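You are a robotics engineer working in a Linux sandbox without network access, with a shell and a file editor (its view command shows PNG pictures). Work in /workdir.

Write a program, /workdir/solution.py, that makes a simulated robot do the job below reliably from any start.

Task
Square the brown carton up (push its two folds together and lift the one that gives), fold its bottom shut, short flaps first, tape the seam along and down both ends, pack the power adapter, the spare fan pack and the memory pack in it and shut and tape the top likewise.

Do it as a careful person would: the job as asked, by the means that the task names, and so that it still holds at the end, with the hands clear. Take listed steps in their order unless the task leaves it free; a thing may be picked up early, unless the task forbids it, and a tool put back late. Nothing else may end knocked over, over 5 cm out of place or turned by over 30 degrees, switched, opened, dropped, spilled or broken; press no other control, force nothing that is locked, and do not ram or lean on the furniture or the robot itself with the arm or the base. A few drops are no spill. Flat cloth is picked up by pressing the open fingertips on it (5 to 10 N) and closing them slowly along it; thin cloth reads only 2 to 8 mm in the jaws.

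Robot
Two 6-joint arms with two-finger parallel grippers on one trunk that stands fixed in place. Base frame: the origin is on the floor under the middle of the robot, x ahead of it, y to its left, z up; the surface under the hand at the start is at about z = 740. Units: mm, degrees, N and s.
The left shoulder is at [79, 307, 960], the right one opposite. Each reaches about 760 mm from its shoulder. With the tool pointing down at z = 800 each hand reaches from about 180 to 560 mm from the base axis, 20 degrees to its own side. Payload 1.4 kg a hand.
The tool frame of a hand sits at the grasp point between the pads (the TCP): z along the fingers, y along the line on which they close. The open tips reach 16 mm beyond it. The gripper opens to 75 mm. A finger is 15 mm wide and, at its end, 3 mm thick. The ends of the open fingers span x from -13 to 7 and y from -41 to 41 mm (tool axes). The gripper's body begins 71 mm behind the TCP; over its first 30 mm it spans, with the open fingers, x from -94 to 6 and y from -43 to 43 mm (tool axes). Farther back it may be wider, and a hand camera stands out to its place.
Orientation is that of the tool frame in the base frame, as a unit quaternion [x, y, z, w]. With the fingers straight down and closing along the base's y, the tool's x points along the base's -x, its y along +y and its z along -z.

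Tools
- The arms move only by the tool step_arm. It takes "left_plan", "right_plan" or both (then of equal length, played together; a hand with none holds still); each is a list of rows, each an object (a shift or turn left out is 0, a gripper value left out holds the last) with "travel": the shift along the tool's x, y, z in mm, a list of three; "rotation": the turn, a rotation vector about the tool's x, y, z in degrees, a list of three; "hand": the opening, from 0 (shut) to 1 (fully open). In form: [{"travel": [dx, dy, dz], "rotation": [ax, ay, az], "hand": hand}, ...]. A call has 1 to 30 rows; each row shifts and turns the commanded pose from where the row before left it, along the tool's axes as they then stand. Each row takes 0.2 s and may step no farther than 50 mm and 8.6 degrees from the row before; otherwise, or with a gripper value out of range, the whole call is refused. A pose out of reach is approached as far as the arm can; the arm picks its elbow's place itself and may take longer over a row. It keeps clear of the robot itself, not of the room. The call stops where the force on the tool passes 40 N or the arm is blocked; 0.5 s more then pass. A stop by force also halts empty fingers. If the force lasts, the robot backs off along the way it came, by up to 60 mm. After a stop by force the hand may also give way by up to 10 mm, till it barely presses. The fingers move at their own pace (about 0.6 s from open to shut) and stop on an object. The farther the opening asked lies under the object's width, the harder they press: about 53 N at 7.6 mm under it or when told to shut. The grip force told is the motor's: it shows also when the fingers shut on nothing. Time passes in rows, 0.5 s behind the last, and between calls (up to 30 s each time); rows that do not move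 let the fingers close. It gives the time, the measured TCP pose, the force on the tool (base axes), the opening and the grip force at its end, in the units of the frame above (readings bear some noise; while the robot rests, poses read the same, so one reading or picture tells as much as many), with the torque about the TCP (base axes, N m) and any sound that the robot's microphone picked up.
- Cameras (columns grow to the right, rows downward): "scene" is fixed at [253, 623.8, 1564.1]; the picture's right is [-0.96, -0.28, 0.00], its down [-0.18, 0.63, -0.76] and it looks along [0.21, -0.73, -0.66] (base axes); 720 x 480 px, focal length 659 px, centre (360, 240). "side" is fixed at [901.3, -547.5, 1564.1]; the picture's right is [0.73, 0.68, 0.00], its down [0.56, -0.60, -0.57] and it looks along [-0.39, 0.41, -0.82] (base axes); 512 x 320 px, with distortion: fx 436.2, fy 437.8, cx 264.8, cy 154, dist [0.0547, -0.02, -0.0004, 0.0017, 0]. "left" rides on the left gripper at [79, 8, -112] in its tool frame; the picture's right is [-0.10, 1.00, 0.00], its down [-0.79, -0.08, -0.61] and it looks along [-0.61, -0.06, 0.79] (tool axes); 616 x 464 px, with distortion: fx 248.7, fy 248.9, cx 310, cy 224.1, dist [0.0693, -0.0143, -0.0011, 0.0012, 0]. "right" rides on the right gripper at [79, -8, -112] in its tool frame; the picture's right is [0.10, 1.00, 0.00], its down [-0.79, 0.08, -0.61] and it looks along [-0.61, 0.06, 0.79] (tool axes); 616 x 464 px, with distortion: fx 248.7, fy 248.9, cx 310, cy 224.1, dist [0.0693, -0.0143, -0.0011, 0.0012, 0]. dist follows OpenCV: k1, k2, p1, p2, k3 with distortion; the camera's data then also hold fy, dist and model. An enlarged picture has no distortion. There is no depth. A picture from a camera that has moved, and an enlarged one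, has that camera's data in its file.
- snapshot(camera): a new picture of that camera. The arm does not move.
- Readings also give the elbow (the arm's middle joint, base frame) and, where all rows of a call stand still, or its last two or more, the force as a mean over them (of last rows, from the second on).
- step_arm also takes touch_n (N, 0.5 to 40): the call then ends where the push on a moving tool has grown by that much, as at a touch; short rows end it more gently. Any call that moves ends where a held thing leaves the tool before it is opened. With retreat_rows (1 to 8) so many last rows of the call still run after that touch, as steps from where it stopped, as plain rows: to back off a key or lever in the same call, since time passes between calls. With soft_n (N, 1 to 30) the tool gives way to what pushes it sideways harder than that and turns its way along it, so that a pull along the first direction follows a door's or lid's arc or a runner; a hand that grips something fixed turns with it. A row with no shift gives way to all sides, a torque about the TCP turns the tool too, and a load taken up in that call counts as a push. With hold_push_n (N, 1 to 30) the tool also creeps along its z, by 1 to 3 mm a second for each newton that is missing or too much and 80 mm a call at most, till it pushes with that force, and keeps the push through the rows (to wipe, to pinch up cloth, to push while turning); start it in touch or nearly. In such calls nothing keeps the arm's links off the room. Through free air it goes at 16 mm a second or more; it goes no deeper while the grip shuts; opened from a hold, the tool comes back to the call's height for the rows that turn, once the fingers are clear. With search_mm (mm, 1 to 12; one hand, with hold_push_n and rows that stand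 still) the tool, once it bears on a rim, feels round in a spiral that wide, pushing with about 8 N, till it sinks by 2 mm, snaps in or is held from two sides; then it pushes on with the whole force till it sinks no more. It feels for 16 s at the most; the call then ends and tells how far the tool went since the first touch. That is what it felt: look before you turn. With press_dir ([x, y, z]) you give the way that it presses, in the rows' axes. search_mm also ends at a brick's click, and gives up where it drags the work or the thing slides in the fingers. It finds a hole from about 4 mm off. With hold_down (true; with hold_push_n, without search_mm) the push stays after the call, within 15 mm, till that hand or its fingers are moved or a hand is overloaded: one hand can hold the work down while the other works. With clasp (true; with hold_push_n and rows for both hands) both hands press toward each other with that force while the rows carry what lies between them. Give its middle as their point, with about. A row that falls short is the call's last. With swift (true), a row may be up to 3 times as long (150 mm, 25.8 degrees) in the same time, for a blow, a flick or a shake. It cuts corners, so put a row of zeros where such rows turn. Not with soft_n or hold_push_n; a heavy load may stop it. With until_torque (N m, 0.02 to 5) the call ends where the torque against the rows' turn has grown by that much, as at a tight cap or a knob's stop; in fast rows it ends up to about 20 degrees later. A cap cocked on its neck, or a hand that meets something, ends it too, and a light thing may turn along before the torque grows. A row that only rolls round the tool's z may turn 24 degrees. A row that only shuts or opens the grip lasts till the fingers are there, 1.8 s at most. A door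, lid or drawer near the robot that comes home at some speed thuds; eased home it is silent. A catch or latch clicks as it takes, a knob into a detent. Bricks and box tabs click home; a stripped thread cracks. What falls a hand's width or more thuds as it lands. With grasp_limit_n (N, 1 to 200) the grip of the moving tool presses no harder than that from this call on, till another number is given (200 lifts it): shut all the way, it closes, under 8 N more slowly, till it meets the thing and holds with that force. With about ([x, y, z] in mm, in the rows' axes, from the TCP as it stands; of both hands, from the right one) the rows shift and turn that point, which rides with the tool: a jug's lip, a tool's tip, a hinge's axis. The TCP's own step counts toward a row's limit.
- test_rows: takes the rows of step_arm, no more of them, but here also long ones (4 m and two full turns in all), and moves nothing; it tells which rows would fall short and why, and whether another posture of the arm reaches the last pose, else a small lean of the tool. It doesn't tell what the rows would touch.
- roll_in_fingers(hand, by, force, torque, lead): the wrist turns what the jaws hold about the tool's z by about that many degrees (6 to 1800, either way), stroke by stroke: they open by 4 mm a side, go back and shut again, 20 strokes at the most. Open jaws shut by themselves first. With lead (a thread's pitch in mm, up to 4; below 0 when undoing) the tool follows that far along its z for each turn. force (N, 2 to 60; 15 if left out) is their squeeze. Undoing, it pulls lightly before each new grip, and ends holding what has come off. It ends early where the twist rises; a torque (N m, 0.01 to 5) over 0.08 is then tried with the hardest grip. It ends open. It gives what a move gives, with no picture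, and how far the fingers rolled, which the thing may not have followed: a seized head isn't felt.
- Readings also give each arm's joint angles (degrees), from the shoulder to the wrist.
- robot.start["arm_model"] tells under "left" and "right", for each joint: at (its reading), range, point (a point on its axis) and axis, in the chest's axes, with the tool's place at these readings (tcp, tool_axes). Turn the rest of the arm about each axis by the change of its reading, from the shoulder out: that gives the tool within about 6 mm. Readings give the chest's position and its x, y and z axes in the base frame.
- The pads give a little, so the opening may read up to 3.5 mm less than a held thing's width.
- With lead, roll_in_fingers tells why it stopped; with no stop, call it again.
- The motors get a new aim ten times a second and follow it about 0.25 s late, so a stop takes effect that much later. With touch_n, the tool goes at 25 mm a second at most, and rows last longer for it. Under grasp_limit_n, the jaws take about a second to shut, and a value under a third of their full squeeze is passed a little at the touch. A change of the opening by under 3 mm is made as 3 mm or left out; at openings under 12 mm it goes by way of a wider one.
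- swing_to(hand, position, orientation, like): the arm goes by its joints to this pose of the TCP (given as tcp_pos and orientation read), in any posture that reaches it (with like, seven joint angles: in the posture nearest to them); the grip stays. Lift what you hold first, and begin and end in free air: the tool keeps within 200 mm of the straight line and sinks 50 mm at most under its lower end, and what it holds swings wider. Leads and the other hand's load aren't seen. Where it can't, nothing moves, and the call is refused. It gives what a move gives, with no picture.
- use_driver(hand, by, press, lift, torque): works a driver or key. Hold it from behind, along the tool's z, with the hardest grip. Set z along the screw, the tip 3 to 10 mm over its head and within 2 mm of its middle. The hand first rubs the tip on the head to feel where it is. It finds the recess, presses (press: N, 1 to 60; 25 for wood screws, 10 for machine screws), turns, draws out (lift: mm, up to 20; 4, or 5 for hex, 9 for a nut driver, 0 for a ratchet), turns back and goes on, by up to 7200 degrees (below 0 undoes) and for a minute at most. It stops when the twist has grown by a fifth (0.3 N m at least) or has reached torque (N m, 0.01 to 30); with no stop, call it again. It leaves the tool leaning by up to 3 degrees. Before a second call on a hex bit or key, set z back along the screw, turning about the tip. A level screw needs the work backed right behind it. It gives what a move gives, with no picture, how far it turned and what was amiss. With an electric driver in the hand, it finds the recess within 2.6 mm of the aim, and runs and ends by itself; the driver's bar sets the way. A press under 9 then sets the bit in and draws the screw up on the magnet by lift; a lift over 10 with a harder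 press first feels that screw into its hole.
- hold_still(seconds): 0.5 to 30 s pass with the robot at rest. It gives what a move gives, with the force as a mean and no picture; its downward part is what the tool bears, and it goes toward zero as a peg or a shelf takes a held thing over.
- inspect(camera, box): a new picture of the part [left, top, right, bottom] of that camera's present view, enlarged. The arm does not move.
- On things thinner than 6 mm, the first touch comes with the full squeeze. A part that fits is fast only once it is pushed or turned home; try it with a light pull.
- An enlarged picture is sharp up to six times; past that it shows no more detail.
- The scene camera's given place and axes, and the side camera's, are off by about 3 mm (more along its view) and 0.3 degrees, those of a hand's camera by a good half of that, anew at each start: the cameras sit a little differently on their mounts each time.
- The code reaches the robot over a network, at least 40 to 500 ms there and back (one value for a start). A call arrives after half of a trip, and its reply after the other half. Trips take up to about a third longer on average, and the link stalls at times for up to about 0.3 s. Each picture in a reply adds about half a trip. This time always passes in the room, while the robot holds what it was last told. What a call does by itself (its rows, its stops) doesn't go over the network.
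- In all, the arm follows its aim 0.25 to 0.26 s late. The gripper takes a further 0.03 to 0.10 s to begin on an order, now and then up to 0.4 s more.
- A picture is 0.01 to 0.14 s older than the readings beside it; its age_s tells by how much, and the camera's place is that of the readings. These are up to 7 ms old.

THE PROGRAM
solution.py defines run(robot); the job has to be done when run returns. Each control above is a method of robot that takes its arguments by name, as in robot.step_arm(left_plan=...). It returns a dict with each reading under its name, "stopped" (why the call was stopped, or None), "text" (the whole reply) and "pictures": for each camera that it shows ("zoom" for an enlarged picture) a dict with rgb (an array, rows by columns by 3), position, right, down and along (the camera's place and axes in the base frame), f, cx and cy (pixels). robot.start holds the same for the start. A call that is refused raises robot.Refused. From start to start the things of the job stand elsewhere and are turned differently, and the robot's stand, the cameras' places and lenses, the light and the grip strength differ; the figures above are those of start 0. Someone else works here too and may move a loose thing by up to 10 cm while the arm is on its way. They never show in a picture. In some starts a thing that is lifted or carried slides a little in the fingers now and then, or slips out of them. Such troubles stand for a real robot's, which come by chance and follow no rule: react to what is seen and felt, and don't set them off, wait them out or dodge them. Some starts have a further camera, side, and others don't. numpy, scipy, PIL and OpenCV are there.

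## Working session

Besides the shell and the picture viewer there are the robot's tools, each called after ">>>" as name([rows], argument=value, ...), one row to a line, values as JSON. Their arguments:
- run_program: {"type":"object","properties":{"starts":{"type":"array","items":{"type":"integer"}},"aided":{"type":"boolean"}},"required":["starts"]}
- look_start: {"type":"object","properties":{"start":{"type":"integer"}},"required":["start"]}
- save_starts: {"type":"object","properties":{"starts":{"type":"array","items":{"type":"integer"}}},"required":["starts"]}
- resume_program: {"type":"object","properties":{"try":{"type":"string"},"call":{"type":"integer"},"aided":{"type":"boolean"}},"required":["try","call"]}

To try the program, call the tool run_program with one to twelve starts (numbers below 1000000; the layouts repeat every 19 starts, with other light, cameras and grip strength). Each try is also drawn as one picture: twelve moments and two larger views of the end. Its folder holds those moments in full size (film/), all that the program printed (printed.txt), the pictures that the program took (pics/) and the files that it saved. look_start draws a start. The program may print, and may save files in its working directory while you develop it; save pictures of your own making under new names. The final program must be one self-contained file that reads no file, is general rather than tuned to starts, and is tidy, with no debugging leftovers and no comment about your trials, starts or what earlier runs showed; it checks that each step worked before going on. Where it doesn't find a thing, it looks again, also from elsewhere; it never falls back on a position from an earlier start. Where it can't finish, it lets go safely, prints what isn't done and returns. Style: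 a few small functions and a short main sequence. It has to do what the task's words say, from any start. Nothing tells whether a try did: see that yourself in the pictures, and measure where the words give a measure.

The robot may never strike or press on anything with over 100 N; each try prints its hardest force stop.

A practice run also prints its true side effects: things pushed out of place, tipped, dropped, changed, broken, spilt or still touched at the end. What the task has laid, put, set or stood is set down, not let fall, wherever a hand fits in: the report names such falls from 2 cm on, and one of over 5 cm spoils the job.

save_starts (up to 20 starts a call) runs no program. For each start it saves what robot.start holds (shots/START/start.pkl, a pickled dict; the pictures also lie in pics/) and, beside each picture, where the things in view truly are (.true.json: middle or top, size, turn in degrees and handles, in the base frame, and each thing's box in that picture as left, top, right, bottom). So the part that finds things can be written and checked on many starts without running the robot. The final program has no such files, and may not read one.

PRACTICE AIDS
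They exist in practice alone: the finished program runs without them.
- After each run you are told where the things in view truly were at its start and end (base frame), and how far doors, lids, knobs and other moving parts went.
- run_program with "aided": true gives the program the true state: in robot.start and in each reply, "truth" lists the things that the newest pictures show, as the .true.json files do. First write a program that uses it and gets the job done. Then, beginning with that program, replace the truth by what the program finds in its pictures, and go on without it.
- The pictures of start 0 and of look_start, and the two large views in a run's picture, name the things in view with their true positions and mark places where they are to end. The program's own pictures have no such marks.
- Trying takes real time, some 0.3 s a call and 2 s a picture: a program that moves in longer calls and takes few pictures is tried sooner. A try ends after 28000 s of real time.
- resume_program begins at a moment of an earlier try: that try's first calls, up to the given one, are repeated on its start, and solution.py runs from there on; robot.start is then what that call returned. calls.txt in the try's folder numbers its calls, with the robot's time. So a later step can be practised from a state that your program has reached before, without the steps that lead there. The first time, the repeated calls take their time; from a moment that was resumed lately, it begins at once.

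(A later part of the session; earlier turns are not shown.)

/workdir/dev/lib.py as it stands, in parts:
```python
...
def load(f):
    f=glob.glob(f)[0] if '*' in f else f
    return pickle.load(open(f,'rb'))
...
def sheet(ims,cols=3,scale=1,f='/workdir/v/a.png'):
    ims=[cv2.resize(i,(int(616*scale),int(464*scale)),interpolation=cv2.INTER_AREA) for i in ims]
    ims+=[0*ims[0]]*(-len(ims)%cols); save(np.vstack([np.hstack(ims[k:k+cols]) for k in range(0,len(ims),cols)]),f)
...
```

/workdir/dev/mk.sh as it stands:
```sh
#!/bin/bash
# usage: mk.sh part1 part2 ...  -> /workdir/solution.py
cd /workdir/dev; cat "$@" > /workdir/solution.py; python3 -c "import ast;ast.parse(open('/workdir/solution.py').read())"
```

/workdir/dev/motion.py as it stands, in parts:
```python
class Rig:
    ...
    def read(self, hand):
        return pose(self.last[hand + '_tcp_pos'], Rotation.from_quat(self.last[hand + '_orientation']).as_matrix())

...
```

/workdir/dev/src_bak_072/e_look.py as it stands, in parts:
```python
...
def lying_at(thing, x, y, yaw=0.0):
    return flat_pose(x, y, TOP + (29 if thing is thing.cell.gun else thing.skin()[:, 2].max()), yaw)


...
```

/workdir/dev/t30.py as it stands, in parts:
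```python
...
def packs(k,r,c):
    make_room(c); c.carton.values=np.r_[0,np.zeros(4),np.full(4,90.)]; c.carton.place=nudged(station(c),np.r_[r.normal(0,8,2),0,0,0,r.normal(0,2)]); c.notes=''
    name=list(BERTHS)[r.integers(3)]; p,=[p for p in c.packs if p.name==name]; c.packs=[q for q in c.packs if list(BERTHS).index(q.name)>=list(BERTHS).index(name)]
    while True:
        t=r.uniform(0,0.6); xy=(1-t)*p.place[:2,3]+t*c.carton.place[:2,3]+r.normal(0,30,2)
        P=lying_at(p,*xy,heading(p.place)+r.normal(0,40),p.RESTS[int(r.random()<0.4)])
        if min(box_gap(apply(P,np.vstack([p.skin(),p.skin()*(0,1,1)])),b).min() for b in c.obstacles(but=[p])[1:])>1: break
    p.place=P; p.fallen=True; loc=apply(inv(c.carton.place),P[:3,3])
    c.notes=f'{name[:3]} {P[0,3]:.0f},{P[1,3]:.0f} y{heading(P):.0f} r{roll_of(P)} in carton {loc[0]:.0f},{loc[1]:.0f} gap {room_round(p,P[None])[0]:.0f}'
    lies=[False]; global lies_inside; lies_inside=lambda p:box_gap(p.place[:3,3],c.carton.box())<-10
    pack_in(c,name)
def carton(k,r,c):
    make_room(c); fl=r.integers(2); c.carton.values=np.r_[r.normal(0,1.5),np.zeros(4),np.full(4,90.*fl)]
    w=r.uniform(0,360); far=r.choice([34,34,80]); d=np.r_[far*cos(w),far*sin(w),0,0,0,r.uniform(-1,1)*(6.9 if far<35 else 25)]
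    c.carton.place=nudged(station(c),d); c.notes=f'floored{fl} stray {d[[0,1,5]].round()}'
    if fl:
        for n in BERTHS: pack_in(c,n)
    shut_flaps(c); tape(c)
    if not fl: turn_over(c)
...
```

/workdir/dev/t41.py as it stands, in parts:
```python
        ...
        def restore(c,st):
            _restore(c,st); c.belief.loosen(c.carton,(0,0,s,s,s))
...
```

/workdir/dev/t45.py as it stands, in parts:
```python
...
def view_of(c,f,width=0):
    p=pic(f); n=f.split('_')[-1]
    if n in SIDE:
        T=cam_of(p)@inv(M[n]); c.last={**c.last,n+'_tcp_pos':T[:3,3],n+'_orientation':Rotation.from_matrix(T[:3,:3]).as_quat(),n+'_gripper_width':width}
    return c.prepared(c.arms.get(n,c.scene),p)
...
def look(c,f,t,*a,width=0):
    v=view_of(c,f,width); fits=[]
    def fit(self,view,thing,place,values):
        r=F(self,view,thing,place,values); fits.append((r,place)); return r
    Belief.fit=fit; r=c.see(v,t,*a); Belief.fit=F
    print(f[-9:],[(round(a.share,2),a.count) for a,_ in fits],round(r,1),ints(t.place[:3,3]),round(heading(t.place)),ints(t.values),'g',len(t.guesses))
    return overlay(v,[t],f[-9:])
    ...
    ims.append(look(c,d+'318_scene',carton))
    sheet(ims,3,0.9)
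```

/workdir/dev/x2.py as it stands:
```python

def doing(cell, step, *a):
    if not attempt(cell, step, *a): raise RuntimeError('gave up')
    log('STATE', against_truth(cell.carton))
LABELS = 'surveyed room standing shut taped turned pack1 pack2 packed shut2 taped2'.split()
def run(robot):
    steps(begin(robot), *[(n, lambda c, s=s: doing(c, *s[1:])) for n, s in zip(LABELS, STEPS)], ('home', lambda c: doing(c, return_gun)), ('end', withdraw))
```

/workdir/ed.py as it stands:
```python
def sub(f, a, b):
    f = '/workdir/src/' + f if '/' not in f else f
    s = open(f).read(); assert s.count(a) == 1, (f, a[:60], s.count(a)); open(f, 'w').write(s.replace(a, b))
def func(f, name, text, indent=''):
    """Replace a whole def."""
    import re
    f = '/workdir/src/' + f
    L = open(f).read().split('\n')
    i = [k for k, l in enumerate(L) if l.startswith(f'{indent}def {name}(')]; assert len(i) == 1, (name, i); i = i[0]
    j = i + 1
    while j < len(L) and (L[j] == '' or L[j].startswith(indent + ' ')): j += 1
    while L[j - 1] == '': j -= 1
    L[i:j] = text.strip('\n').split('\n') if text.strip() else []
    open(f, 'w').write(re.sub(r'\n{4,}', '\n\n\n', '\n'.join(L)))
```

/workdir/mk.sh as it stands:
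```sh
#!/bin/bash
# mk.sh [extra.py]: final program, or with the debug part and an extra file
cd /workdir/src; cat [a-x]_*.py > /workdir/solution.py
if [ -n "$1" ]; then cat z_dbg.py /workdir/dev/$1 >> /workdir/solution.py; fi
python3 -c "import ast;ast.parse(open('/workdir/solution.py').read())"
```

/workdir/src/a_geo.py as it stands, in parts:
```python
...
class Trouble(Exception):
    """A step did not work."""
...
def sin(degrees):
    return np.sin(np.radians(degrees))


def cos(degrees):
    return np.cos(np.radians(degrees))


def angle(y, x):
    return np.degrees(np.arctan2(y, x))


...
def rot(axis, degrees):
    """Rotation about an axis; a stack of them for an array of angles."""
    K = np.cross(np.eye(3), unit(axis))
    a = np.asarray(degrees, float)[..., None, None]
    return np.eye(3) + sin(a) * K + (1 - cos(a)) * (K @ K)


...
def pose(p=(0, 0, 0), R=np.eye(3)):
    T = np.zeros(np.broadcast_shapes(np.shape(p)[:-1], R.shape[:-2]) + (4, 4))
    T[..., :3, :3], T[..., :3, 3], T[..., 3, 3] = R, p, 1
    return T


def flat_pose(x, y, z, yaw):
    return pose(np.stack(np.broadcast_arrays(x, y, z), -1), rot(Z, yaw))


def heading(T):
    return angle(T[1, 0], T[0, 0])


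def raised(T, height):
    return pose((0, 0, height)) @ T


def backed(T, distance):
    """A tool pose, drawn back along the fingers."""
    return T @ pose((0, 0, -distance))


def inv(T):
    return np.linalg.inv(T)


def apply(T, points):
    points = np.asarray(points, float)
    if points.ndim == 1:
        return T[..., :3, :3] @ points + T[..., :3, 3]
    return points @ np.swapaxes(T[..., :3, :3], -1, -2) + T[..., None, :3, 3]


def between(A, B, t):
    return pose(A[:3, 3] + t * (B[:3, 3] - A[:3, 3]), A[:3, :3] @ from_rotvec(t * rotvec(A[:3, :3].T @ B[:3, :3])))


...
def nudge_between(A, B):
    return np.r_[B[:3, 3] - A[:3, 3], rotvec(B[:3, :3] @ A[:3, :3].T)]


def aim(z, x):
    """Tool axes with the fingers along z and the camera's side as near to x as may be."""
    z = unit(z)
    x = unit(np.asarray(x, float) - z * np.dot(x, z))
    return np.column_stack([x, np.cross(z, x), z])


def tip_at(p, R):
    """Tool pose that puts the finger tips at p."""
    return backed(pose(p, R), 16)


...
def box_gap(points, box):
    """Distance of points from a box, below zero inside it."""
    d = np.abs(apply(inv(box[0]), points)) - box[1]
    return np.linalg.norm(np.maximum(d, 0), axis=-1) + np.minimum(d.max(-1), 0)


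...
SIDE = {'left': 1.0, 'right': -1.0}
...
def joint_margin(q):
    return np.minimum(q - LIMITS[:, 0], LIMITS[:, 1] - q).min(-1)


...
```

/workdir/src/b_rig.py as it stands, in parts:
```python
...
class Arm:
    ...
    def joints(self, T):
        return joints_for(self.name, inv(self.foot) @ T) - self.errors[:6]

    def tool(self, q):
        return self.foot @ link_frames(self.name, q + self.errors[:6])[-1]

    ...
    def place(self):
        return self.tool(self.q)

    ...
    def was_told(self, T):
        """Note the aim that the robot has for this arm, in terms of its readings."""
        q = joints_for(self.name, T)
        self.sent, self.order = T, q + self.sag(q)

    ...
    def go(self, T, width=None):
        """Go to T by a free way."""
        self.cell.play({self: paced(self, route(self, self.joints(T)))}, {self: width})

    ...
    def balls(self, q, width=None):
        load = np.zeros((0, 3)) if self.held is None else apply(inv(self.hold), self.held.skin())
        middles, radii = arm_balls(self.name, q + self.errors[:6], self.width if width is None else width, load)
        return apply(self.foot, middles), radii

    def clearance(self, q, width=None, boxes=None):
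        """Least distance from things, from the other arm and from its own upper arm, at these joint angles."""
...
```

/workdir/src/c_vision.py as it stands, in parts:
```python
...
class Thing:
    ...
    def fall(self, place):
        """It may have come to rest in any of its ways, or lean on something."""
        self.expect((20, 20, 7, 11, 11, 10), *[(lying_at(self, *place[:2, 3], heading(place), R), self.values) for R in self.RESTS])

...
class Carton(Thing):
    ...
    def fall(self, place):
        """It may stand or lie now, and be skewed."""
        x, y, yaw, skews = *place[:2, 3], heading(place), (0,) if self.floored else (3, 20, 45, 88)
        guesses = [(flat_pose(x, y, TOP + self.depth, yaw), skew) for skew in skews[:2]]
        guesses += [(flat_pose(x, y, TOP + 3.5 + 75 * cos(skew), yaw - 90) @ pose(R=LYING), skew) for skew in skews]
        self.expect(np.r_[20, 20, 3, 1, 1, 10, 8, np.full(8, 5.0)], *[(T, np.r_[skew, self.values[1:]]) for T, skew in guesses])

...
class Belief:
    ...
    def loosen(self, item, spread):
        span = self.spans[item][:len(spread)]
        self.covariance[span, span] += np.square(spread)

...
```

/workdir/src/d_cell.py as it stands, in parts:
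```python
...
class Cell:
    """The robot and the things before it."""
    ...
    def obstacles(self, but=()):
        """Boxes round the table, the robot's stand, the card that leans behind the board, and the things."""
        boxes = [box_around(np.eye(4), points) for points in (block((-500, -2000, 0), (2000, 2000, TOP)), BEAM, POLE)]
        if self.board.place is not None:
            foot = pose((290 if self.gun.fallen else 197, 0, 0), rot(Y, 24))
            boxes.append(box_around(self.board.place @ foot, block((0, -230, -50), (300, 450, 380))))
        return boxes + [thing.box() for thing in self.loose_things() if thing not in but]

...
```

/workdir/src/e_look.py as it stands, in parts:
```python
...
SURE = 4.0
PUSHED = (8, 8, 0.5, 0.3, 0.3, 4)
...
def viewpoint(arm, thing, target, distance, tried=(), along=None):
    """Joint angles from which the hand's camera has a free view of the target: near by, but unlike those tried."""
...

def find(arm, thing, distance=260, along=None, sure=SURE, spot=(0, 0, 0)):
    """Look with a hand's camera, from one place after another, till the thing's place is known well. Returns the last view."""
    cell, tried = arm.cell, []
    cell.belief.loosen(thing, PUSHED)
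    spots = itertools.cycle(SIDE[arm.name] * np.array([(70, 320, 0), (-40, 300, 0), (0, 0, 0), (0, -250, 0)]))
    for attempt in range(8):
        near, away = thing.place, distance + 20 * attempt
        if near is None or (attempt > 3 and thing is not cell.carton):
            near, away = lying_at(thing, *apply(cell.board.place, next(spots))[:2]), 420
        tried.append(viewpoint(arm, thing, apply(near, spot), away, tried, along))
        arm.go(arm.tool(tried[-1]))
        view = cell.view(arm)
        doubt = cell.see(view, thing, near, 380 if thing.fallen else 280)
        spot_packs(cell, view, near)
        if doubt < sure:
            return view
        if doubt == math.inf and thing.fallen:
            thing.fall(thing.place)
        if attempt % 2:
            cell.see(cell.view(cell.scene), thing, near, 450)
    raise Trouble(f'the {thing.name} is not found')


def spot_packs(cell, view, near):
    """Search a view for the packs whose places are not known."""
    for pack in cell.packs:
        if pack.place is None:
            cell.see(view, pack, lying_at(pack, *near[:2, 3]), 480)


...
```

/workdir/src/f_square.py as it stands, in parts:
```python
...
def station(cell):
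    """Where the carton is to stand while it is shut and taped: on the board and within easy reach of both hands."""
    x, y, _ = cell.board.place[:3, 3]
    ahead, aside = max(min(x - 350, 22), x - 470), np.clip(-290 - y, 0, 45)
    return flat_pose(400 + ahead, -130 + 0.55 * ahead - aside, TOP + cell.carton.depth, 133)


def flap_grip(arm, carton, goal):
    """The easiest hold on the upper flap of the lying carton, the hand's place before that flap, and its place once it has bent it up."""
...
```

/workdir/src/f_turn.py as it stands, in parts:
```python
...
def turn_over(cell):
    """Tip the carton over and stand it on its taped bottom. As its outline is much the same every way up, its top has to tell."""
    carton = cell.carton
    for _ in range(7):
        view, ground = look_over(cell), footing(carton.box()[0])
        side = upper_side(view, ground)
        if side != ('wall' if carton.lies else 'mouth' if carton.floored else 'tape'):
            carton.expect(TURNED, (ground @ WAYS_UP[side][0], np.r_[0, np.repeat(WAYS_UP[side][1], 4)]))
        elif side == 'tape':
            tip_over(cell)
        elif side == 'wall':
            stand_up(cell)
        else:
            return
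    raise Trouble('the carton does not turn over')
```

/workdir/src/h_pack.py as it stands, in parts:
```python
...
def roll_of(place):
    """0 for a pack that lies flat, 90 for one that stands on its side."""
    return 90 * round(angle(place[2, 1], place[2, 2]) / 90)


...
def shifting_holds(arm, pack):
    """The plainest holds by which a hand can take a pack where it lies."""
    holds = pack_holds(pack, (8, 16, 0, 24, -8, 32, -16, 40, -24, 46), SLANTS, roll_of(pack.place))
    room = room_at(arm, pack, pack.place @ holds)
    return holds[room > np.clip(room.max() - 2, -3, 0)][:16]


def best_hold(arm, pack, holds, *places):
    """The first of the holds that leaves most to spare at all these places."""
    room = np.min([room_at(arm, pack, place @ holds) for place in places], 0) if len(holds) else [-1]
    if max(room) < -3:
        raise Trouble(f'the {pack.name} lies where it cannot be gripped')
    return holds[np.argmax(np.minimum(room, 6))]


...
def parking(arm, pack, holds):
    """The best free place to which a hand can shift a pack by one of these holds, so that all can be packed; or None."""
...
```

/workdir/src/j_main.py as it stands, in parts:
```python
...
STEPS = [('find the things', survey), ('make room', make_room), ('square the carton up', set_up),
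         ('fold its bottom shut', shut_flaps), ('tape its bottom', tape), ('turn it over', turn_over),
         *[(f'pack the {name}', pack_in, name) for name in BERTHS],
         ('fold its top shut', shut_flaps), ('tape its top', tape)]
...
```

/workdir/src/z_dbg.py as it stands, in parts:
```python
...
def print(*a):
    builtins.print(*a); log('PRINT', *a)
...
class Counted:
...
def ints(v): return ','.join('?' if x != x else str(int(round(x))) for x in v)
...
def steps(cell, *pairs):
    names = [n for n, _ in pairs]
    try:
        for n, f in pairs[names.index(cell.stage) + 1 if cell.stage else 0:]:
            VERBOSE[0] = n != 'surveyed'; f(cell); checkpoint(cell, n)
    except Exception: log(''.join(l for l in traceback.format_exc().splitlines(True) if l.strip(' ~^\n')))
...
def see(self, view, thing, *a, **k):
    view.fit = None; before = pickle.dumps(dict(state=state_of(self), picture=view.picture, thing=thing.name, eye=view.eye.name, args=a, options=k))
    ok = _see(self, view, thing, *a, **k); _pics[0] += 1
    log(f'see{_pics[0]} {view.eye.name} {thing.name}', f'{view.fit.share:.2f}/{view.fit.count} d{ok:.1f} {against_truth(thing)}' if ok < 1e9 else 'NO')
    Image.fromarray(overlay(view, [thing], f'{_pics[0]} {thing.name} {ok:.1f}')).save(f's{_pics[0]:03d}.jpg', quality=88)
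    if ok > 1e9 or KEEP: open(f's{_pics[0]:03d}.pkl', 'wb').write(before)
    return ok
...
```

View /workdir/v/a.png

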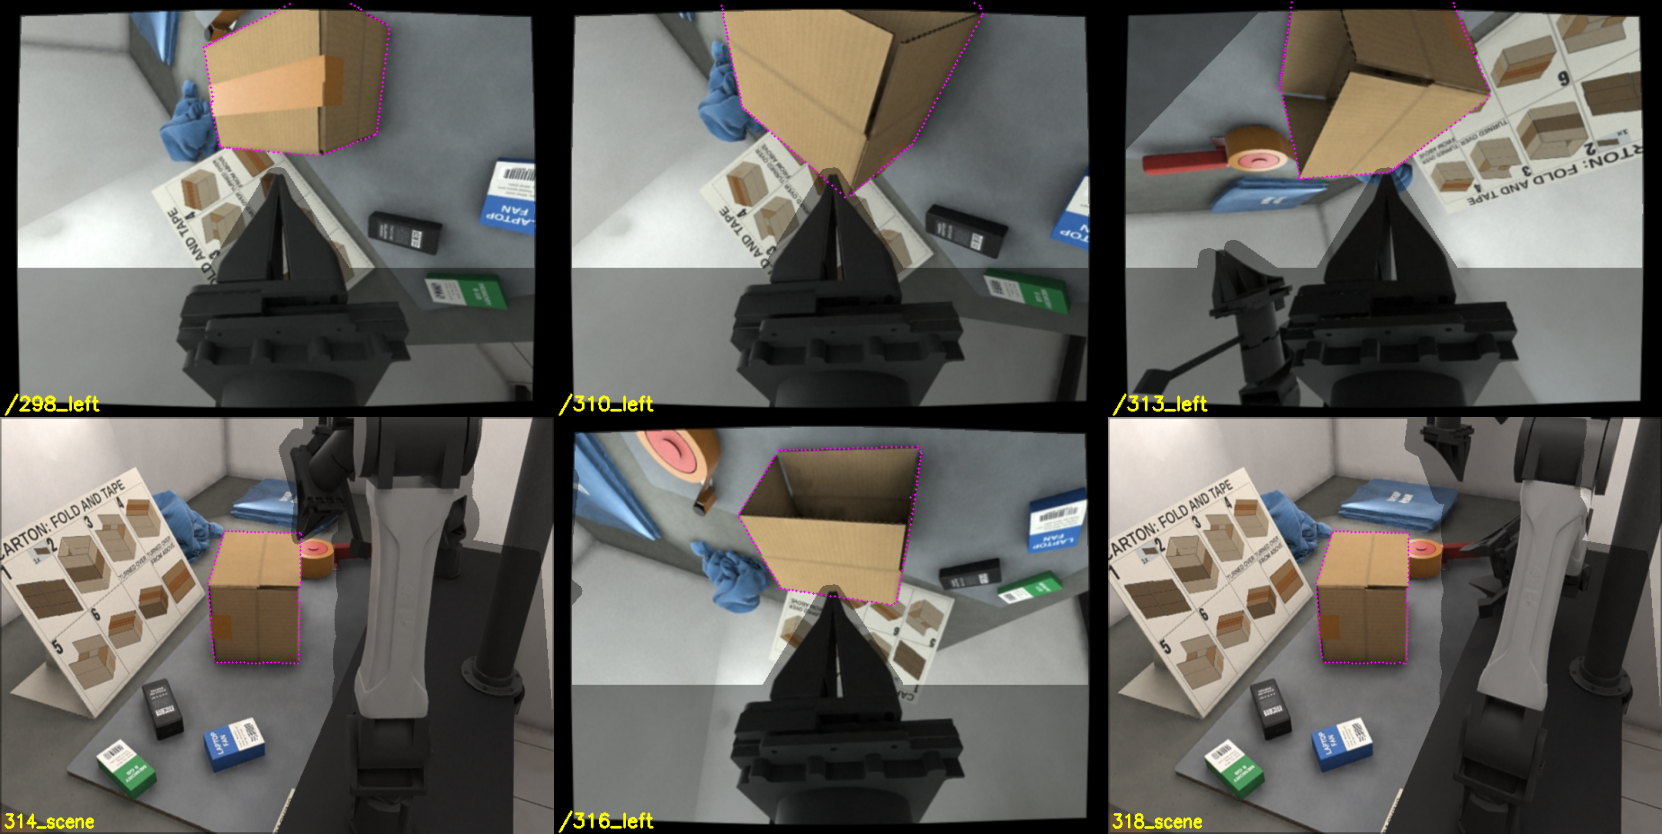

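```bash
cd /workdir && cat > dev/t46.py <<'E'
exec(open('/workdir/dev/t45.py').read().replace("    sheet(ims,3,0.9)",""))
arm=c.left; goal=station(c); hold,before,bent=flap_grip(arm,carton,goal)
print('hold slant',angle(-hold[0,2],-hold[2,2]),'before',before[:3,3],'bent',bent[:3,3],'in carton',apply(inv(carton.place),apply(bent,(0,0,16))), joint_margin(arm.joints(np.array([before,bent,raised(bent,-15)]))))
for f in ('319_left','341_left','363_left'):
    v=view_of(c,d+f,60); print(f,arm.place[:3,3],nudge_between(before,arm.place),arm.q, apply(inv(carton.place),arm.tip))
ims=[look(c,d+'319_left',carton,width=60)]
sheet(ims,1,1.3)
for x in (0,):
  for slant in range(20,71,8):
    o=''
    for bend in (20,27,35,45):
        hold, hinge = tip_at((0, -76.7, 88), aim(-cos(slant) * Z - sin(slant) * X, X - Z)), pose((0, -76.7, 45.5))
        bent = carton.place @ hinge @ pose(R=rot(X, bend)) @ inv(hinge) @ hold; before=pose(carton.place[:3, :3] @ (45, 0, 72) - 10 * Z) @ bent
        way = [before, bent, between(raised(bent, 80), raised(goal @ hold, 50), 0.5), goal @ hold]
        o+=f' | {bend} {ints(joint_margin(arm.joints(np.array(way))))} c{arm.clearance(arm.joints(before),60):.0f}'
    print(slant,o)
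E
python3 dev/t46.py | tail -12
```

```text
hold slant 52.0 before [ 262.8 -119.9  911.1] bent [ 345.9 -137.3  920.6] in carton [  0.  -91.2  85.4] [41.1 43.7 40.9]
319_left [ 193.8 -144.8  913.2] [-69.  -24.8   2.1  -0.9  -0.1   0.2] [ 91.9  31.7 120.6 -38.5 145.1 -56.8] [ 45.5 -83.2 230.7]
341_left [ 195.6 -148.1  914.1] [-67.3 -28.2   3.   -1.    0.7   0.1] [ 91.5  31.6 119.6 -36.8 144.4 -55.9] [ 41.7 -83.9 230.3]
363_left [ 195.  -146.7  914.2] [-67.8 -26.8   3.1  -0.9   0.6  -0.2] [ 91.6  31.3 120.3 -37.5 144.2 -56.3] [ 43.2 -84.1 230.4]
/319_left [(np.float64(0.97), 93)] 2.2 439,-116,826 110 -1,0,1,0,1,90,90,88,91 g 0
20  | 20 20,25,13,-16 c21 | 27 27,31,7,-16 c28 | 35 35,39,-11,-16 c38 | 45 40,32,-17,-16 c39
28  | 20 23,30,39,28 c38 | 27 30,36,36,28 c38 | 35 37,43,32,28 c38 | 45 48,51,27,28 c38
36  | 20 28,37,56,48 c38 | 27 34,42,54,48 c38 | 35 41,48,51,48 c38 | 45 51,57,47,48 c38
44  | 20 35,45,66,63 c38 | 27 40,49,67,63 c37 | 35 46,55,65,63 c37 | 45 55,63,61,63 c38
52  | 20 41,44,70,74 c37 | 27 47,53,73,74 c37 | 35 51,62,75,74 c37 | 45 53,65,73,74 c37
60  | 20 29,34,62,67 c36 | 27 38,42,64,67 c37 | 35 43,51,65,67 c37 | 45 45,58,68,67 c37
68  | 20 19,26,55,55 c37 | 27 26,33,56,55 c37 | 35 34,40,57,55 c37 | 45 38,48,59,55 c37
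```

View /workdir/v/a.png

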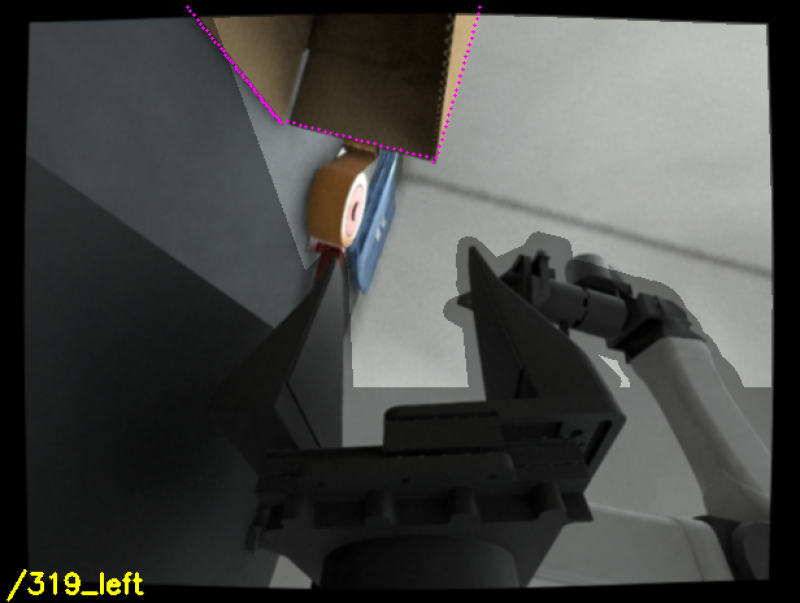

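```bash
cd /workdir && python3 - <<'E'
exec(open('ed.py').read())
func('e_look.py','find','''def find(arm, thing, distance=260, along=None, sure=SURE, spot=(0, 0, 0)):
    """Look with a hand's camera, from one place after another, till the thing's place is known well. Returns the last view."""
    cell, tried = arm.cell, []
    cell.belief.loosen(thing, PUSHED)
    spots = itertools.cycle(SIDE[arm.name] * np.array([(70, 320, 0), (-40, 300, 0), (0, 0, 0), (0, -250, 0)]))
    for attempt in range(8):
        searching = thing.place is None or (attempt > 3 and thing is not cell.carton)
        near = lying_at(thing, *apply(cell.board.place, next(spots))[:2]) if searching else None
        target, away = (near, 420) if searching else (thing.place, distance + 20 * attempt)
        tried.append(viewpoint(arm, thing, apply(target, spot), away, tried, along))
        arm.go(arm.tool(tried[-1]))
        view = cell.view(arm)
        doubt = cell.see(view, thing, near, 380 if thing.fallen else 280)
        spot_packs(cell, view, target)
        if doubt < sure:
            return view
        if doubt == math.inf and (thing.fallen or thing in cell.packs and attempt > 0 and not searching):
            thing.fall(thing.place)
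        if attempt % 2:
            cell.see(cell.view(cell.scene), thing, near, 450)
    raise Trouble(f'the {thing.name} is not found')
''')
sub('f_turn.py',"if side != ('wall' if carton.lies else 'mouth' if carton.floored else 'tape'):","if (carton.lies, carton.floored) != (side == 'wall', side != 'tape'):")
E
cat > dev/x9.py <<'E'

exec(open('/workdir/dev/x2.py').read())
def revive(robot, f):
    cell = Cell(Counted(robot)); restore(cell, pickle.load(open(f, 'rb'))); cell.last = robot.start
    for a in cell.arms.values(): a.was_told(a.reading)
    return cell
def run(robot):
    if robot.start['time'] < 200:
        cell = revive(robot, '/workdir/runs/108_start150/cp_surveyed.pkl'); cell.stage = 'surveyed'
        p = cell.packs[0]; p.place = lying_at(p, 510, 5, 70); find(cell.left, p, 280)
    else:
        cell = revive(robot, '/workdir/runs/108_start154/cp_taped.pkl'); cell.stage = 'taped'
        c = cell.carton; c.place = flat_pose(439, -116, 826, 110) @ pose((0, 74, 0), rot(X, -90))
    steps(cell, *[(n, lambda c, s=s: doing(c, *s[1:])) for n, s in zip(LABELS, STEPS)][:9])
E
./mk.sh x9.py
```

```text
(no output)
```

>>> resume_program(try="107_start150", call=62, aided=true)

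```text
start 150: the program ran to its end; ended at 952 s after 394 calls; force stops 0; side effects: none; picture: runs/109_start150/film.png
truly, at the start (base frame, mm): brown carton middle [380.0, -155.0, 750.0], turned -90.0 degrees; power adapter middle [521.0, 80.0, 763.0], turned 72.0 degrees; brown carton inside top [340.0, -155.0, 826.0], turned -90.0 degrees; spare fan pack middle [333.0, 8.0, 761.0], turned -106.0 degrees; memory pack middle [347.0, 149.0, 758.0], turned 93.0 degrees; brown carton back bottom flap middle [296.0, -305.0, 759.0], turned to 0.0 degrees (shut 90.0, open 0.0); brown carton back wall middle [380.0, -305.0, 759.0], turned to 178.0 degrees (shut 90.0, open 0.0); brown carton front bottom flap middle [296.0, -155.0, 750.0], turned to 0.0 degrees (shut 90.0, open 0.0); brown carton left bottom flap middle [300.0, -120.0, 756.0], turned to 0.0 degrees (shut 90.0, open 0.0); brown carton right bottom flap middle [300.0, -340.0, 752.0], turned to -0.0 degrees (shut 90.0, open 0.0); grey work board middle [410.0, -230.0, 744.0], turned -90.0 degrees; brown carton left wall middle [380.0, -120.0, 756.0], turned to 2.0 degrees (shut 90.0, open 0.0); brown carton right wall middle [380.0, -340.0, 752.0], turned to 2.0 degrees (shut 90.0, open 0.0); brown carton back top flap middle [464.0, -305.0, 759.0], turned to 0.0 degrees (shut 90.0, open 0.0); brown carton front top flap middle [464.0, -155.0, 750.0], turned to 0.0 degrees (shut 90.0, open 0.0); brown carton left top flap middle [460.0, -120.0, 756.0], turned to 0.0 degrees (shut 90.0, open 0.0)
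truly, at the end (base frame, mm): brown carton middle [476.0, -61.0, 795.0], turned -47.0 degrees; power adapter middle [420.0, -179.0, 770.0], turned 45.0 degrees; brown carton inside top [420.0, -113.0, 756.0], turned -47.0 degrees; spare fan pack middle [485.0, -134.0, 768.0], turned -136.0 degrees; memory pack middle [476.0, -139.0, 791.0], turned 43.0 degrees; brown carton left top flap middle [344.0, -32.0, 875.0], turned to 0.7 degrees (shut 90.0, open 0.0); brown carton front top flap middle [477.0, -61.0, 879.0], turned to -1.4 degrees (shut 90.0, open 0.0); brown carton back top flap middle [364.0, -166.0, 879.0], turned to 0.5 degrees (shut 90.0, open 0.0); brown carton right top flap middle [496.0, -196.0, 875.0], turned to -0.0 degrees (shut 90.0, open 0.0); brown carton left wall middle [344.0, -32.0, 795.0], turned to 89.6 degrees (shut 90.0, open 0.0); brown carton back wall middle [364.0, -166.0, 795.0], turned to 90.4 degrees (shut 90.0, open 0.0); brown carton left bottom flap middle [370.0, -59.0, 758.0], turned to 97.2 degrees (shut 90.0, open 0.0); brown carton front bottom flap middle [448.0, -87.0, 750.0], turned to 90.1 degrees (shut 90.0, open 0.0); brown carton back bottom flap middle [392.0, -140.0, 750.0], turned to 90.1 degrees (shut 90.0, open 0.0); brown carton right wall middle [496.0, -196.0, 795.0], turned to 89.6 degrees (shut 90.0, open 0.0); brown carton right bottom flap middle [470.0, -168.0, 754.0], turned to 89.8 degrees (shut 90.0, open 0.0)
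truly, parts that move: brown carton back bottom flap turns from 90 (shut) to 0 (open) degrees: 0 at the start, -11.7 to 90.3 on the way, 90.1 at the end; brown carton back wall turns from 90 (shut) to 0 (open) degrees: 178 at the start, 45 to 178 on the way, 90.4 at the end; brown carton front bottom flap turns from 90 (shut) to 0 (open) degrees: 0 at the start, 0 to 90.8 on the way, 90.1 at the end; brown carton left bottom flap turns from 90 (shut) to 0 (open) degrees: 0 at the start, 0 to 171.5 on the way, 97.2 at the end; brown carton right bottom flap turns from 90 (shut) to 0 (open) degrees: -0 at the start, -0 to 98.9 on the way, 89.8 at the end; brown carton left wall turns from 90 (shut) to 0 (open) degrees: 2 at the start, 2 to 135 on the way, 89.6 at the end; brown carton right wall turns from 90 (shut) to 0 (open) degrees: 2 at the start, 2 to 135 on the way, 89.6 at the end; brown carton back top flap turns from 90 (shut) to 0 (open) degrees: 0 at the start, 0 to 3 on the way, 0.5 at the end
Trouble: a move was stopped: out of reach.
```

```bash
cd /workdir && grep -E "^see|TROUBLE|CHECK|MOVED" runs/109_start150/log.txt | head -40 | cut -c1-170; grep -B6 -A3 TROUBLE runs/109_start150/log.txt | cut -c1-260; grep -n -B3 -A3 "MOVED\|TROUBLE" runs/108_start150/log.txt | head -40 | cut -c1-200
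```

```text
see1 left fan pack 0.71/35 d1.7 err 8,15,-15 -4.9
see2 left fan pack NO
see3 left fan pack NO
see4 scene fan pack NO
see5 left fan pack 1.00/70 d2.8 err 2,1,-2 -4.8
see6 scene power adapter NO
see7 left power adapter NO
see8 left power adapter 0.95/91 d1.2 err 4,1,0 -0.0
see9 left power adapter 0.84/74 d1.8 err 3,2,0 1.2
see10 scene fan pack NO
see11 left fan pack 1.00/109 d1.3 err 4,1,-1 -4.4
TROUBLE a move was stopped: out of reach < put park make_room
TROUBLE a move was stopped: out of reach < draw_back withdraw doing
TROUBLE a move was stopped: out of reach < draw_back withdraw doing
TROUBLE a move was stopped: out of reach < draw_back withdraw doing
MOVED spare fan pack 328,47,775 -> 326,74,776 in go call 88 89
see12 left carton NO
see13 left carton 1.00/242 d1.3 err 0,-1,2,0 T 88,0,0,0,0 E 88,0,0,0,0
CHECKPOINT room 99 t 229.9
see14 scene carton 0.98/50 d3.2 err 1,0,2,0 T 88,0,0,0,0 E 88,0,0,0,0
see15 left carton 0.91/105 d2.9 err 1,1,2,0 T 88,0,0,0,0 E 88,0,0,0,0
see16 right carton 0.75/95 d2.7 err 1,0,2,0 T 88,0,0,0,0 E 88,0,0,0,0
MOVED spare fan pack 326,74,776 -> 319,106,773 in move call 108 109
see17 left carton NO
see18 left carton 0.91/125 d3.1 err 1,-1,-1,0 T 2,0,0,0,0 E 2,0,0,0,0
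see19 scene carton 0.81/61 d3.0 err 2,-1,-1,0 T 2,0,0,0,0 E 2,0,0,0,0
see20 left carton 0.77/111 d1.7 err 2,-1,-1,0 T 2,0,0,0,0 E 2,0,1,0,1
see21 scene carton 0.81/61 d3.4 err 2,0,-1,0 T 2,0,0,0,0 E 2,0,1,0,1
see22 left carton 0.99/163 d2.8 err 2,0,-1,0 T 2,0,0,0,0 E 2,0,1,-1,0
see23 left carton 0.90/62 d5.1 at [ 420.  -112.9  918.2] [ 3. -1.  1. -1.  0.  0. -1.  0. -0.]
see24 left carton 0.97/148 d3.1 err 3,-2,0,0 T 5,0,0,0,-2 E 5,-1,0,-1,-1
CHECKPOINT standing 137 t 314.2
see25 scene carton 0.99/130 d4.6 err 2,0,0,0 T 5,0,0,0,-2 E 5,0,0,-1,-1
see26 right carton 0.96/158 d2.8 err 2,0,0,0 T 5,0,0,0,-2 E 5,0,0,-1,-1
see27 left carton 0.95/125 d4.7 err 0,-2,0,0 T 3,36,0,0,-2 E 3,30,-2,0,-1
see28 left carton 0.91/117 d2.3 err 1,-3,0,0 T 3,36,0,0,-2 E 3,30,1,0,-1
see29 scene carton 0.99/125 d4.0 err 2,-1,0,0 T 3,36,0,0,-2 E 3,35,0,0,-1
see30 right carton 0.76/100 d4.4 err 2,1,-1,0 T 3,36,0,0,-2 E 3,36,0,0,-1
see31 scene carton 0.99/133 d4.2 err 3,1,-1,0 T 2,40,0,0,-2 E 2,37,0,0,-1
see32 right carton 0.86/123 d3.1 err 3,1,0,0 T 2,40,0,0,-2 E 2,37,0,-1,-1
[78] l 256,-79,-124 F0,1,0 w25 | 380,-230,753 y90 t0 88,0,0,0,0
[80] l 279,-48,45 F-1,0,0 w25 | 380,-230,753 y90 t0 88,0,0,0,0
[81] l 280,-34,45 F2,0,1 w25 | 380,-230,753 y90 t0 88,0,0,0,0
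[82] l 280,-33,46 F0,-2,0 w25 | 380,-230,753 y90 t0 88,0,0,0,0
[83] l 278,-30,44 F-2,-1,0 w51 | 380,-230,753 y90 t0 88,0,0,0,0
      [84] left hand out of reach, approached as far as the arm can: row 2 (row 2: the arm would meet the robot's body; short by 6.0 mm and 0.0 degrees)
TROUBLE a move was stopped: out of reach < put park make_room
[84] l 268,-40,54 F3,0,0 w51 | 380,-230,753 y90 t0 88,0,0,0,0
PRINT Trouble: a move was stopped: out of reach.
      [85] left hand out of reach, approached as far as the arm can: row 1 (row 1: the arm would meet the robot's body; short by 7.0 mm and 0.0 degrees)
TROUBLE a move was stopped: out of reach < draw_back withdraw doing
[85] l 267,-42,55 F-2,0,0 w51 | 380,-230,753 y90 t0 88,0,0,0,0
      [86] left hand out of reach, approached as far as the arm can: row 1 (row 1: the arm would meet the robot's body; short by 11.0 mm and 1.0 degrees)
TROUBLE a move was stopped: out of reach < draw_back withdraw doing
[86] l 268,-42,55 F-1,1,-1 w51 | 380,-230,753 y90 t0 88,0,0,0,0
      [87] left hand out of reach, approached as far as the arm can: row 1 (row 1: the arm would meet the robot's body; short by 10.0 mm and 1.0 degrees)
TROUBLE a move was stopped: out of reach < draw_back withdraw doing
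[87] l 268,-42,55 F0,0,0 w51 | 380,-230,753 y90 t0 88,0,0,0,0
[88] r -170,-303,89 F2,1,0 w75 | 380,-230,753 y90 t0 88,0,0,0,0
MOVED spare fan pack 328,47,775 -> 326,74,776 in go call 88 89
38-see38 left memory pack 1.00/76 d1.2 err -1,-1,0 0.2
39-STATE at [ 380.8 -230.6  754.6] [88.  0.  0. -0. -0. -0.  0. -0. -0.]
40-CHECKPOINT surveyed 35 t 68.8
41:MOVED spare fan pack 333,8,761 -> 383,19,761 in go call 34 36
42-see39 scene fan pack NO
43-see40 left fan pack 0.99/72 d1.4 err 2,0,-1 0.1
44-see41 left fan pack 1.00/94 d0.9 err 1,0,0 0.3
```

>>> resume_program(try="107_start154", call=293, aided=true)

```text
start 154: the program ran to its end; ended at 790 s after 91 calls; force stops 0; side effects: none; picture: runs/110_start154/film.png
truly, at the start (base frame, mm): brown carton middle [330.0, -55.0, 750.0], turned -90.0 degrees; power adapter middle [452.0, 132.0, 763.0], turned -87.0 degrees; brown carton inside top [290.0, -55.0, 826.0], turned -90.0 degrees; spare fan pack middle [217.0, 118.0, 761.0], turned -120.0 degrees; memory pack middle [444.0, 279.0, 758.0], turned 72.0 degrees; brown carton left wall middle [330.0, -20.0, 756.0], turned to 2.0 degrees (shut 90.0, open 0.0); grey work board middle [360.0, -130.0, 744.0], turned -90.0 degrees; brown carton front bottom flap middle [246.0, -55.0, 750.0], turned to 0.0 degrees (shut 90.0, open 0.0); brown carton left bottom flap middle [250.0, -20.0, 756.0], turned to 0.0 degrees (shut 90.0, open 0.0); brown carton back wall middle [330.0, -205.0, 759.0], turned to 178.0 degrees (shut 90.0, open 0.0); brown carton front top flap middle [414.0, -55.0, 750.0], turned to 0.0 degrees (shut 90.0, open 0.0); brown carton left top flap middle [410.0, -20.0, 756.0], turned to 0.0 degrees (shut 90.0,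 open 0.0); brown carton back bottom flap middle [246.0, -205.0, 759.0], turned to 0.0 degrees (shut 90.0, open 0.0); brown carton back top flap middle [414.0, -205.0, 759.0], turned to 0.0 degrees (shut 90.0, open 0.0); carton leaflet middle [675.0, 0.0, 873.0], turned -87.0 degrees; red tape gun middle [356.0, -438.0, 777.0], turned 6.0 degrees
truly, at the end (base frame, mm): brown carton middle [464.0, -67.0, 795.0], turned -47.0 degrees; power adapter middle [414.0, -183.0, 770.0], turned -136.0 degrees; brown carton inside top [408.0, -120.0, 756.0], turned -47.0 degrees; spare fan pack middle [479.0, -142.0, 768.0], turned -137.0 degrees; memory pack middle [466.0, -145.0, 791.0], turned 44.0 degrees; brown carton left top flap middle [332.0, -40.0, 875.0], turned to 0.0 degrees (shut 90.0, open 0.0); brown carton front top flap middle [465.0, -67.0, 879.0], turned to -1.5 degrees (shut 90.0, open 0.0); brown carton back top flap middle [355.0, -175.0, 879.0], turned to 0.8 degrees (shut 90.0, open 0.0); brown carton left wall middle [332.0, -40.0, 795.0], turned to 88.7 degrees (shut 90.0, open 0.0); red tape gun middle [357.0, -443.0, 777.0], turned 29.0 degrees; brown carton right top flap middle [486.0, -203.0, 875.0], turned to -0.0 degrees (shut 90.0, open 0.0); brown carton left bottom flap middle [359.0, -68.0, 754.0], turned to 89.9 degrees (shut 90.0, open 0.0); brown carton front bottom flap middle [436.0, -94.0, 750.0], turned to 90.2 degrees (shut 90.0, open 0.0); brown carton back wall middle [355.0, -176.0, 795.0], turned to 91.3 degrees (shut 90.0, open 0.0); grey work board middle [360.0, -130.0, 744.0], turned -90.0 degrees; brown carton back bottom flap middle [382.0, -149.0, 750.0], turned to 90.2 degrees (shut 90.0, open 0.0)
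truly, parts that move: brown carton left wall turns from 90 (shut) to 0 (open) degrees: 2 at the start, 2 to 135 on the way, 88.7 at the end; brown carton front bottom flap turns from 90 (shut) to 0 (open) degrees: 0 at the start, -5.1 to 90.5 on the way, 90.2 at the end; brown carton left bottom flap turns from 90 (shut) to 0 (open) degrees: 0 at the start, 0 to 172 on the way, 89.9 at the end; brown carton back wall turns from 90 (shut) to 0 (open) degrees: 178 at the start, 45 to 178 on the way, 91.3 at the end; brown carton front top flap turns from 90 (shut) to 0 (open) degrees: 0 at the start, -8.9 to 3.9 on the way, -1.5 at the end; brown carton left top flap turns from 90 (shut) to 0 (open) degrees: 0 at the start, 0 to 0 on the way, 0 at the end; brown carton back bottom flap turns from 90 (shut) to 0 (open) degrees: 0 at the start, -13.7 to 90.3 on the way, 90.2 at the end; brown carton back top flap turns from 90 (shut) to 0 (open) degrees: 0 at the start, -0.4 to 2.8 on the way, 0.8 at the end
```

```bash
cd /workdir && cat > dev/t47.py <<'E'
exec(open('/workdir/dev/t45.py').read().split("if __name__")[0])
d=load('/workdir/runs/109_start150/s009.pkl'); st=d['state']; c=Cell(Counted(type('R',(),dict(start=st['cell']['last'],Refused=None)))); restore(c,st)
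pack=c.packs[0]; arm=c.left; roll=roll_of(pack.place); flat=lying_at(pack,0,0); print(roll,pack.place[:3,3])
for tilt in (roll-48,roll+48):
    holds,aslant=shifting_holds(arm,pack),inv(flat)@lying_at(pack,0,0,0,rot(X,tilt))
    place=parking(arm,pack,aslant@holds)
    if place is None: print('none'); continue
    h=best_hold(arm,pack,holds,pack.place,place@aslant); T=place@aslant@h
    print(tilt,place[:3,3],heading(place),T[:3,3],'z',T[:3,2].round(2)*10)
    for b in (0,15,30,45,60):
        q=arm.joints(backed(T,b)); m,r=arm.balls(q,51)
        print(b,joint_margin(q).round(),[round((box_gap(m,x)-r).min()) for x in c.obstacles()[1:3]],arm.clearance(q,51,c.obstacles()[1:3]).round(), 'up',arm.clearance(arm.joints(raised(T,b)),51,c.obstacles()[1:3]).round())
E
python3 dev/t47.py
```

```text
90 [502.5  25.8 773.7]
42 [336.7  55.6 761. ] -166.78753653966746 [325.9  39.4 791.7] z [ 5.9  5.8 -5.6]
0 20.0 [12, 160] 12.0 up 12.0
15 16.0 [3, 153] 3.0 up 12.0
30 12.0 [-6, 145] -6.0 up 12.0
45 7.0 [-5, 138] -5.0 up 19.0
60 3.0 [-3, 131] -3.0 up 32.0
138 [336.7  55.6 761. ] -166.78753653966746 [335.2  73.2 792.2] z [ 5.5 -5.7 -6.1]
0 21.0 [21, 207] 8.0 up 8.0
15 19.0 [13, 201] 4.0 up 8.0
30 16.0 [5, 196] -1.0 up 9.0
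45 14.0 [4, 191] -5.0 up 10.0
60 12.0 [7, 187] -9.0 up 12.0
```

```bash
cd /workdir && head -qn1 dev/t2[0-9].py dev/t3[0-9].py dev/t4[0-4].py | cut -c1-170; grep -l "rot(X,90)" dev/t*.py; cat dev/t9.py | head -60
```

```text
exec(open('/workdir/dev/replay.py').read().split("if __name__")[0])
exec(open('/workdir/dev/replay.py').read().split("if __name__")[0])
exec(open('/workdir/dev/replay.py').read().split("if __name__")[0])
exec(open('/workdir/dev/replay.py').read().split("if __name__")[0])
"""t24.py RUN first last: the saved looks for a fallen gun, each from scratch"""
"""t25.py: righting a fallen gun on the ideal robot, from random places"""
exec(open('/workdir/dev/fake.py').read())
import sys; sys.argv=['x']
import sys; sys.argv=['x']
exec(open('/workdir/dev/fake.py').read())
"""t30.py mode n0 n1: random dry runs. mode p: fallen packs; c: strayed carton"""
import sys
import sys; sys.argv=['x']
exec(open('/workdir/dev/t32.py').read().split("if __name__=='__main__':\n  for f")[0])
exec(open('/workdir/dev/t32.py').read().split("if __name__=='__main__':\n  for f")[0])
"""how well a look_over view tells the long flaps' state"""
"""axes for spreading both long flaps"""
import sys; args=sys.argv[1:]; sys.argv=['x']
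"""standing or lying, on saved views of the floored open carton"""
"""unevenness of the top of the half-shut carton"""
import sys,os
import sys,os,re
"""variants of the black colours on saved views"""
"""t43.py n0 n1 | = k...: random pack places; only the planning of make_room and pack_in"""
import sys,os
exec(open('/workdir/dev/fake.py').read())
log=lambda *a:0; ints=lambda v:''; tape_shows=lambda a:0; lies_inside=lambda p:True
import traceback,sys
Arm.pushing=lambda s,T,f,p=None:T
_take=take
def take(arm,thing,ch,width,thickness,force,*m):
    arm.cell.robot.thick=thickness
    try: _take(arm,thing,ch,width,thickness,force,*m)
    finally: pass
_sa=Ideal.step_arm
def sa(s,**k):
    r=_sa(s,**k)
    for h in SIDE:
        if 'grasp_limit_n' in k and k.get(h+'_plan') and s.w[h]==0: s.w[h]=getattr(s,'thick',3); s.thick=3
    return s.reply()
Ideal.step_arm=sa
_parking=parking
_park=park
def park(p):
    T=_parking(p.cell.left,p); a='L'
    if T is None: T=_parking(p.cell.right,p); a='R'
    print(a,' ',p.name[:3],'way' if in_the_way(p,p.place)>0 else 'reach',*p.place[:2,3].round().astype(int),round(heading(p.place)),'->',*(['NONE'] if T is None else [*T[:2,3].round().astype(int),round(heading(T))]),end=';'); return _park(p)
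for s in (map(int,sys.argv[1:]) if sys.argv[1:] else range(19)):
    c=ideal_cell(s); t0=time.time()
    try:
        survey(c); make_room(c); rest(c.left)
        print(' |',end='')
        c.carton.place=station(c); c.carton.place[2,3]=UPRIGHT; c.carton.values=np.r_[0,np.zeros(4),np.full(4,90.)]
        pack_all(c); print(' OK',s)
    except Trouble as e: print(s,e,[(f.name,f.lineno) for f in traceback.extract_tb(e.__traceback__)[1:5]])
```

```bash
cd /workdir && cat dev/t30.py; export OMP_NUM_THREADS=1; time timeout 280 python3 dev/t30.py p 0 40 > /tmp/p_before.txt; grep -c OK /tmp/p_before.txt; grep -v OK /tmp/p_before.txt | cut -c1-200
```

```text
"""t30.py mode n0 n1: random dry runs. mode p: fallen packs; c: strayed carton"""
import sys; args=sys.argv[1:]; sys.argv=['x']
exec(open('/workdir/dev/t9.py').read().split('_parking=parking')[0])
tape_shows=lambda a:True; check_hold=lambda a:True
Arm.lift_off=lambda s,*p:(setattr(s,'pressing',False),s.move(*p))
_put=put
def put(arm,place,width,away=raised):
    if arm.held is not arm.cell.gun: arm.cell.notes+=f' [{arm.name[0]} {place[0,3]:.0f},{place[1,3]:.0f} r{angle(place[2,1],place[2,2]):.0f}]'
    _put(arm,place,width,away)
def packs(k,r,c):
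    make_room(c); c.carton.values=np.r_[0,np.zeros(4),np.full(4,90.)]; c.carton.place=nudged(station(c),np.r_[r.normal(0,8,2),0,0,0,r.normal(0,2)]); c.notes=''
    name=list(BERTHS)[r.integers(3)]; p,=[p for p in c.packs if p.name==name]; c.packs=[q for q in c.packs if list(BERTHS).index(q.name)>=list(BERTHS).index(name)]
    while True:
        t=r.uniform(0,0.6); xy=(1-t)*p.place[:2,3]+t*c.carton.place[:2,3]+r.normal(0,30,2)
        P=lying_at(p,*xy,heading(p.place)+r.normal(0,40),p.RESTS[int(r.random()<0.4)])
        if min(box_gap(apply(P,np.vstack([p.skin(),p.skin()*(0,1,1)])),b).min() for b in c.obstacles(but=[p])[1:])>1: break
    p.place=P; p.fallen=True; loc=apply(inv(c.carton.place),P[:3,3])
    c.notes=f'{name[:3]} {P[0,3]:.0f},{P[1,3]:.0f} y{heading(P):.0f} r{roll_of(P)} in carton {loc[0]:.0f},{loc[1]:.0f} gap {room_round(p,P[None])[0]:.0f}'
    lies=[False]; global lies_inside; lies_inside=lambda p:box_gap(p.place[:3,3],c.carton.box())<-10
    pack_in(c,name)
def carton(k,r,c):
    make_room(c); fl=r.integers(2); c.carton.values=np.r_[r.normal(0,1.5),np.zeros(4),np.full(4,90.*fl)]
    w=r.uniform(0,360); far=r.choice([34,34,80]); d=np.r_[far*cos(w),far*sin(w),0,0,0,r.uniform(-1,1)*(6.9 if far<35 else 25)]
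    c.carton.place=nudged(station(c),d); c.notes=f'floored{fl} stray {d[[0,1,5]].round()}'
    if fl:
        for n in BERTHS: pack_in(c,n)
    shut_flaps(c); tape(c)
    if not fl: turn_over(c)
def one(k):
    r=np.random.default_rng(k); s=k%19; c=ideal_cell(s); c.notes=''; t0=time.time(); survey(c)
    try: {'p':packs,'c':carton}[args[0]](k,r,c); e='OK'
    except Trouble as x: e=f'{x} {[f.name for f in traceback.extract_tb(x.__traceback__)[2:7]]}'
    return f'{k} L{s} {c.notes} {e} {time.time()-t0:.0f}s'
if __name__=='__main__':
    import multiprocessing as mp
    with mp.Pool(2) as p:
        for r in p.imap(one,range(int(args[1]),int(args[2])) if args[1]!='=' else list(map(int,args[2:]))): print(r,flush=True)
39
30 L11 fan 370,56 y-139 r90 in carton 169,-62 gap 42 [l 335,80 r42] a hand cannot reach its aim ['pack_in', 'park', 'put', 'put', 'move'] 7s
real	2m26.176s
user	4m46.426s
sys	0m0.536s
```

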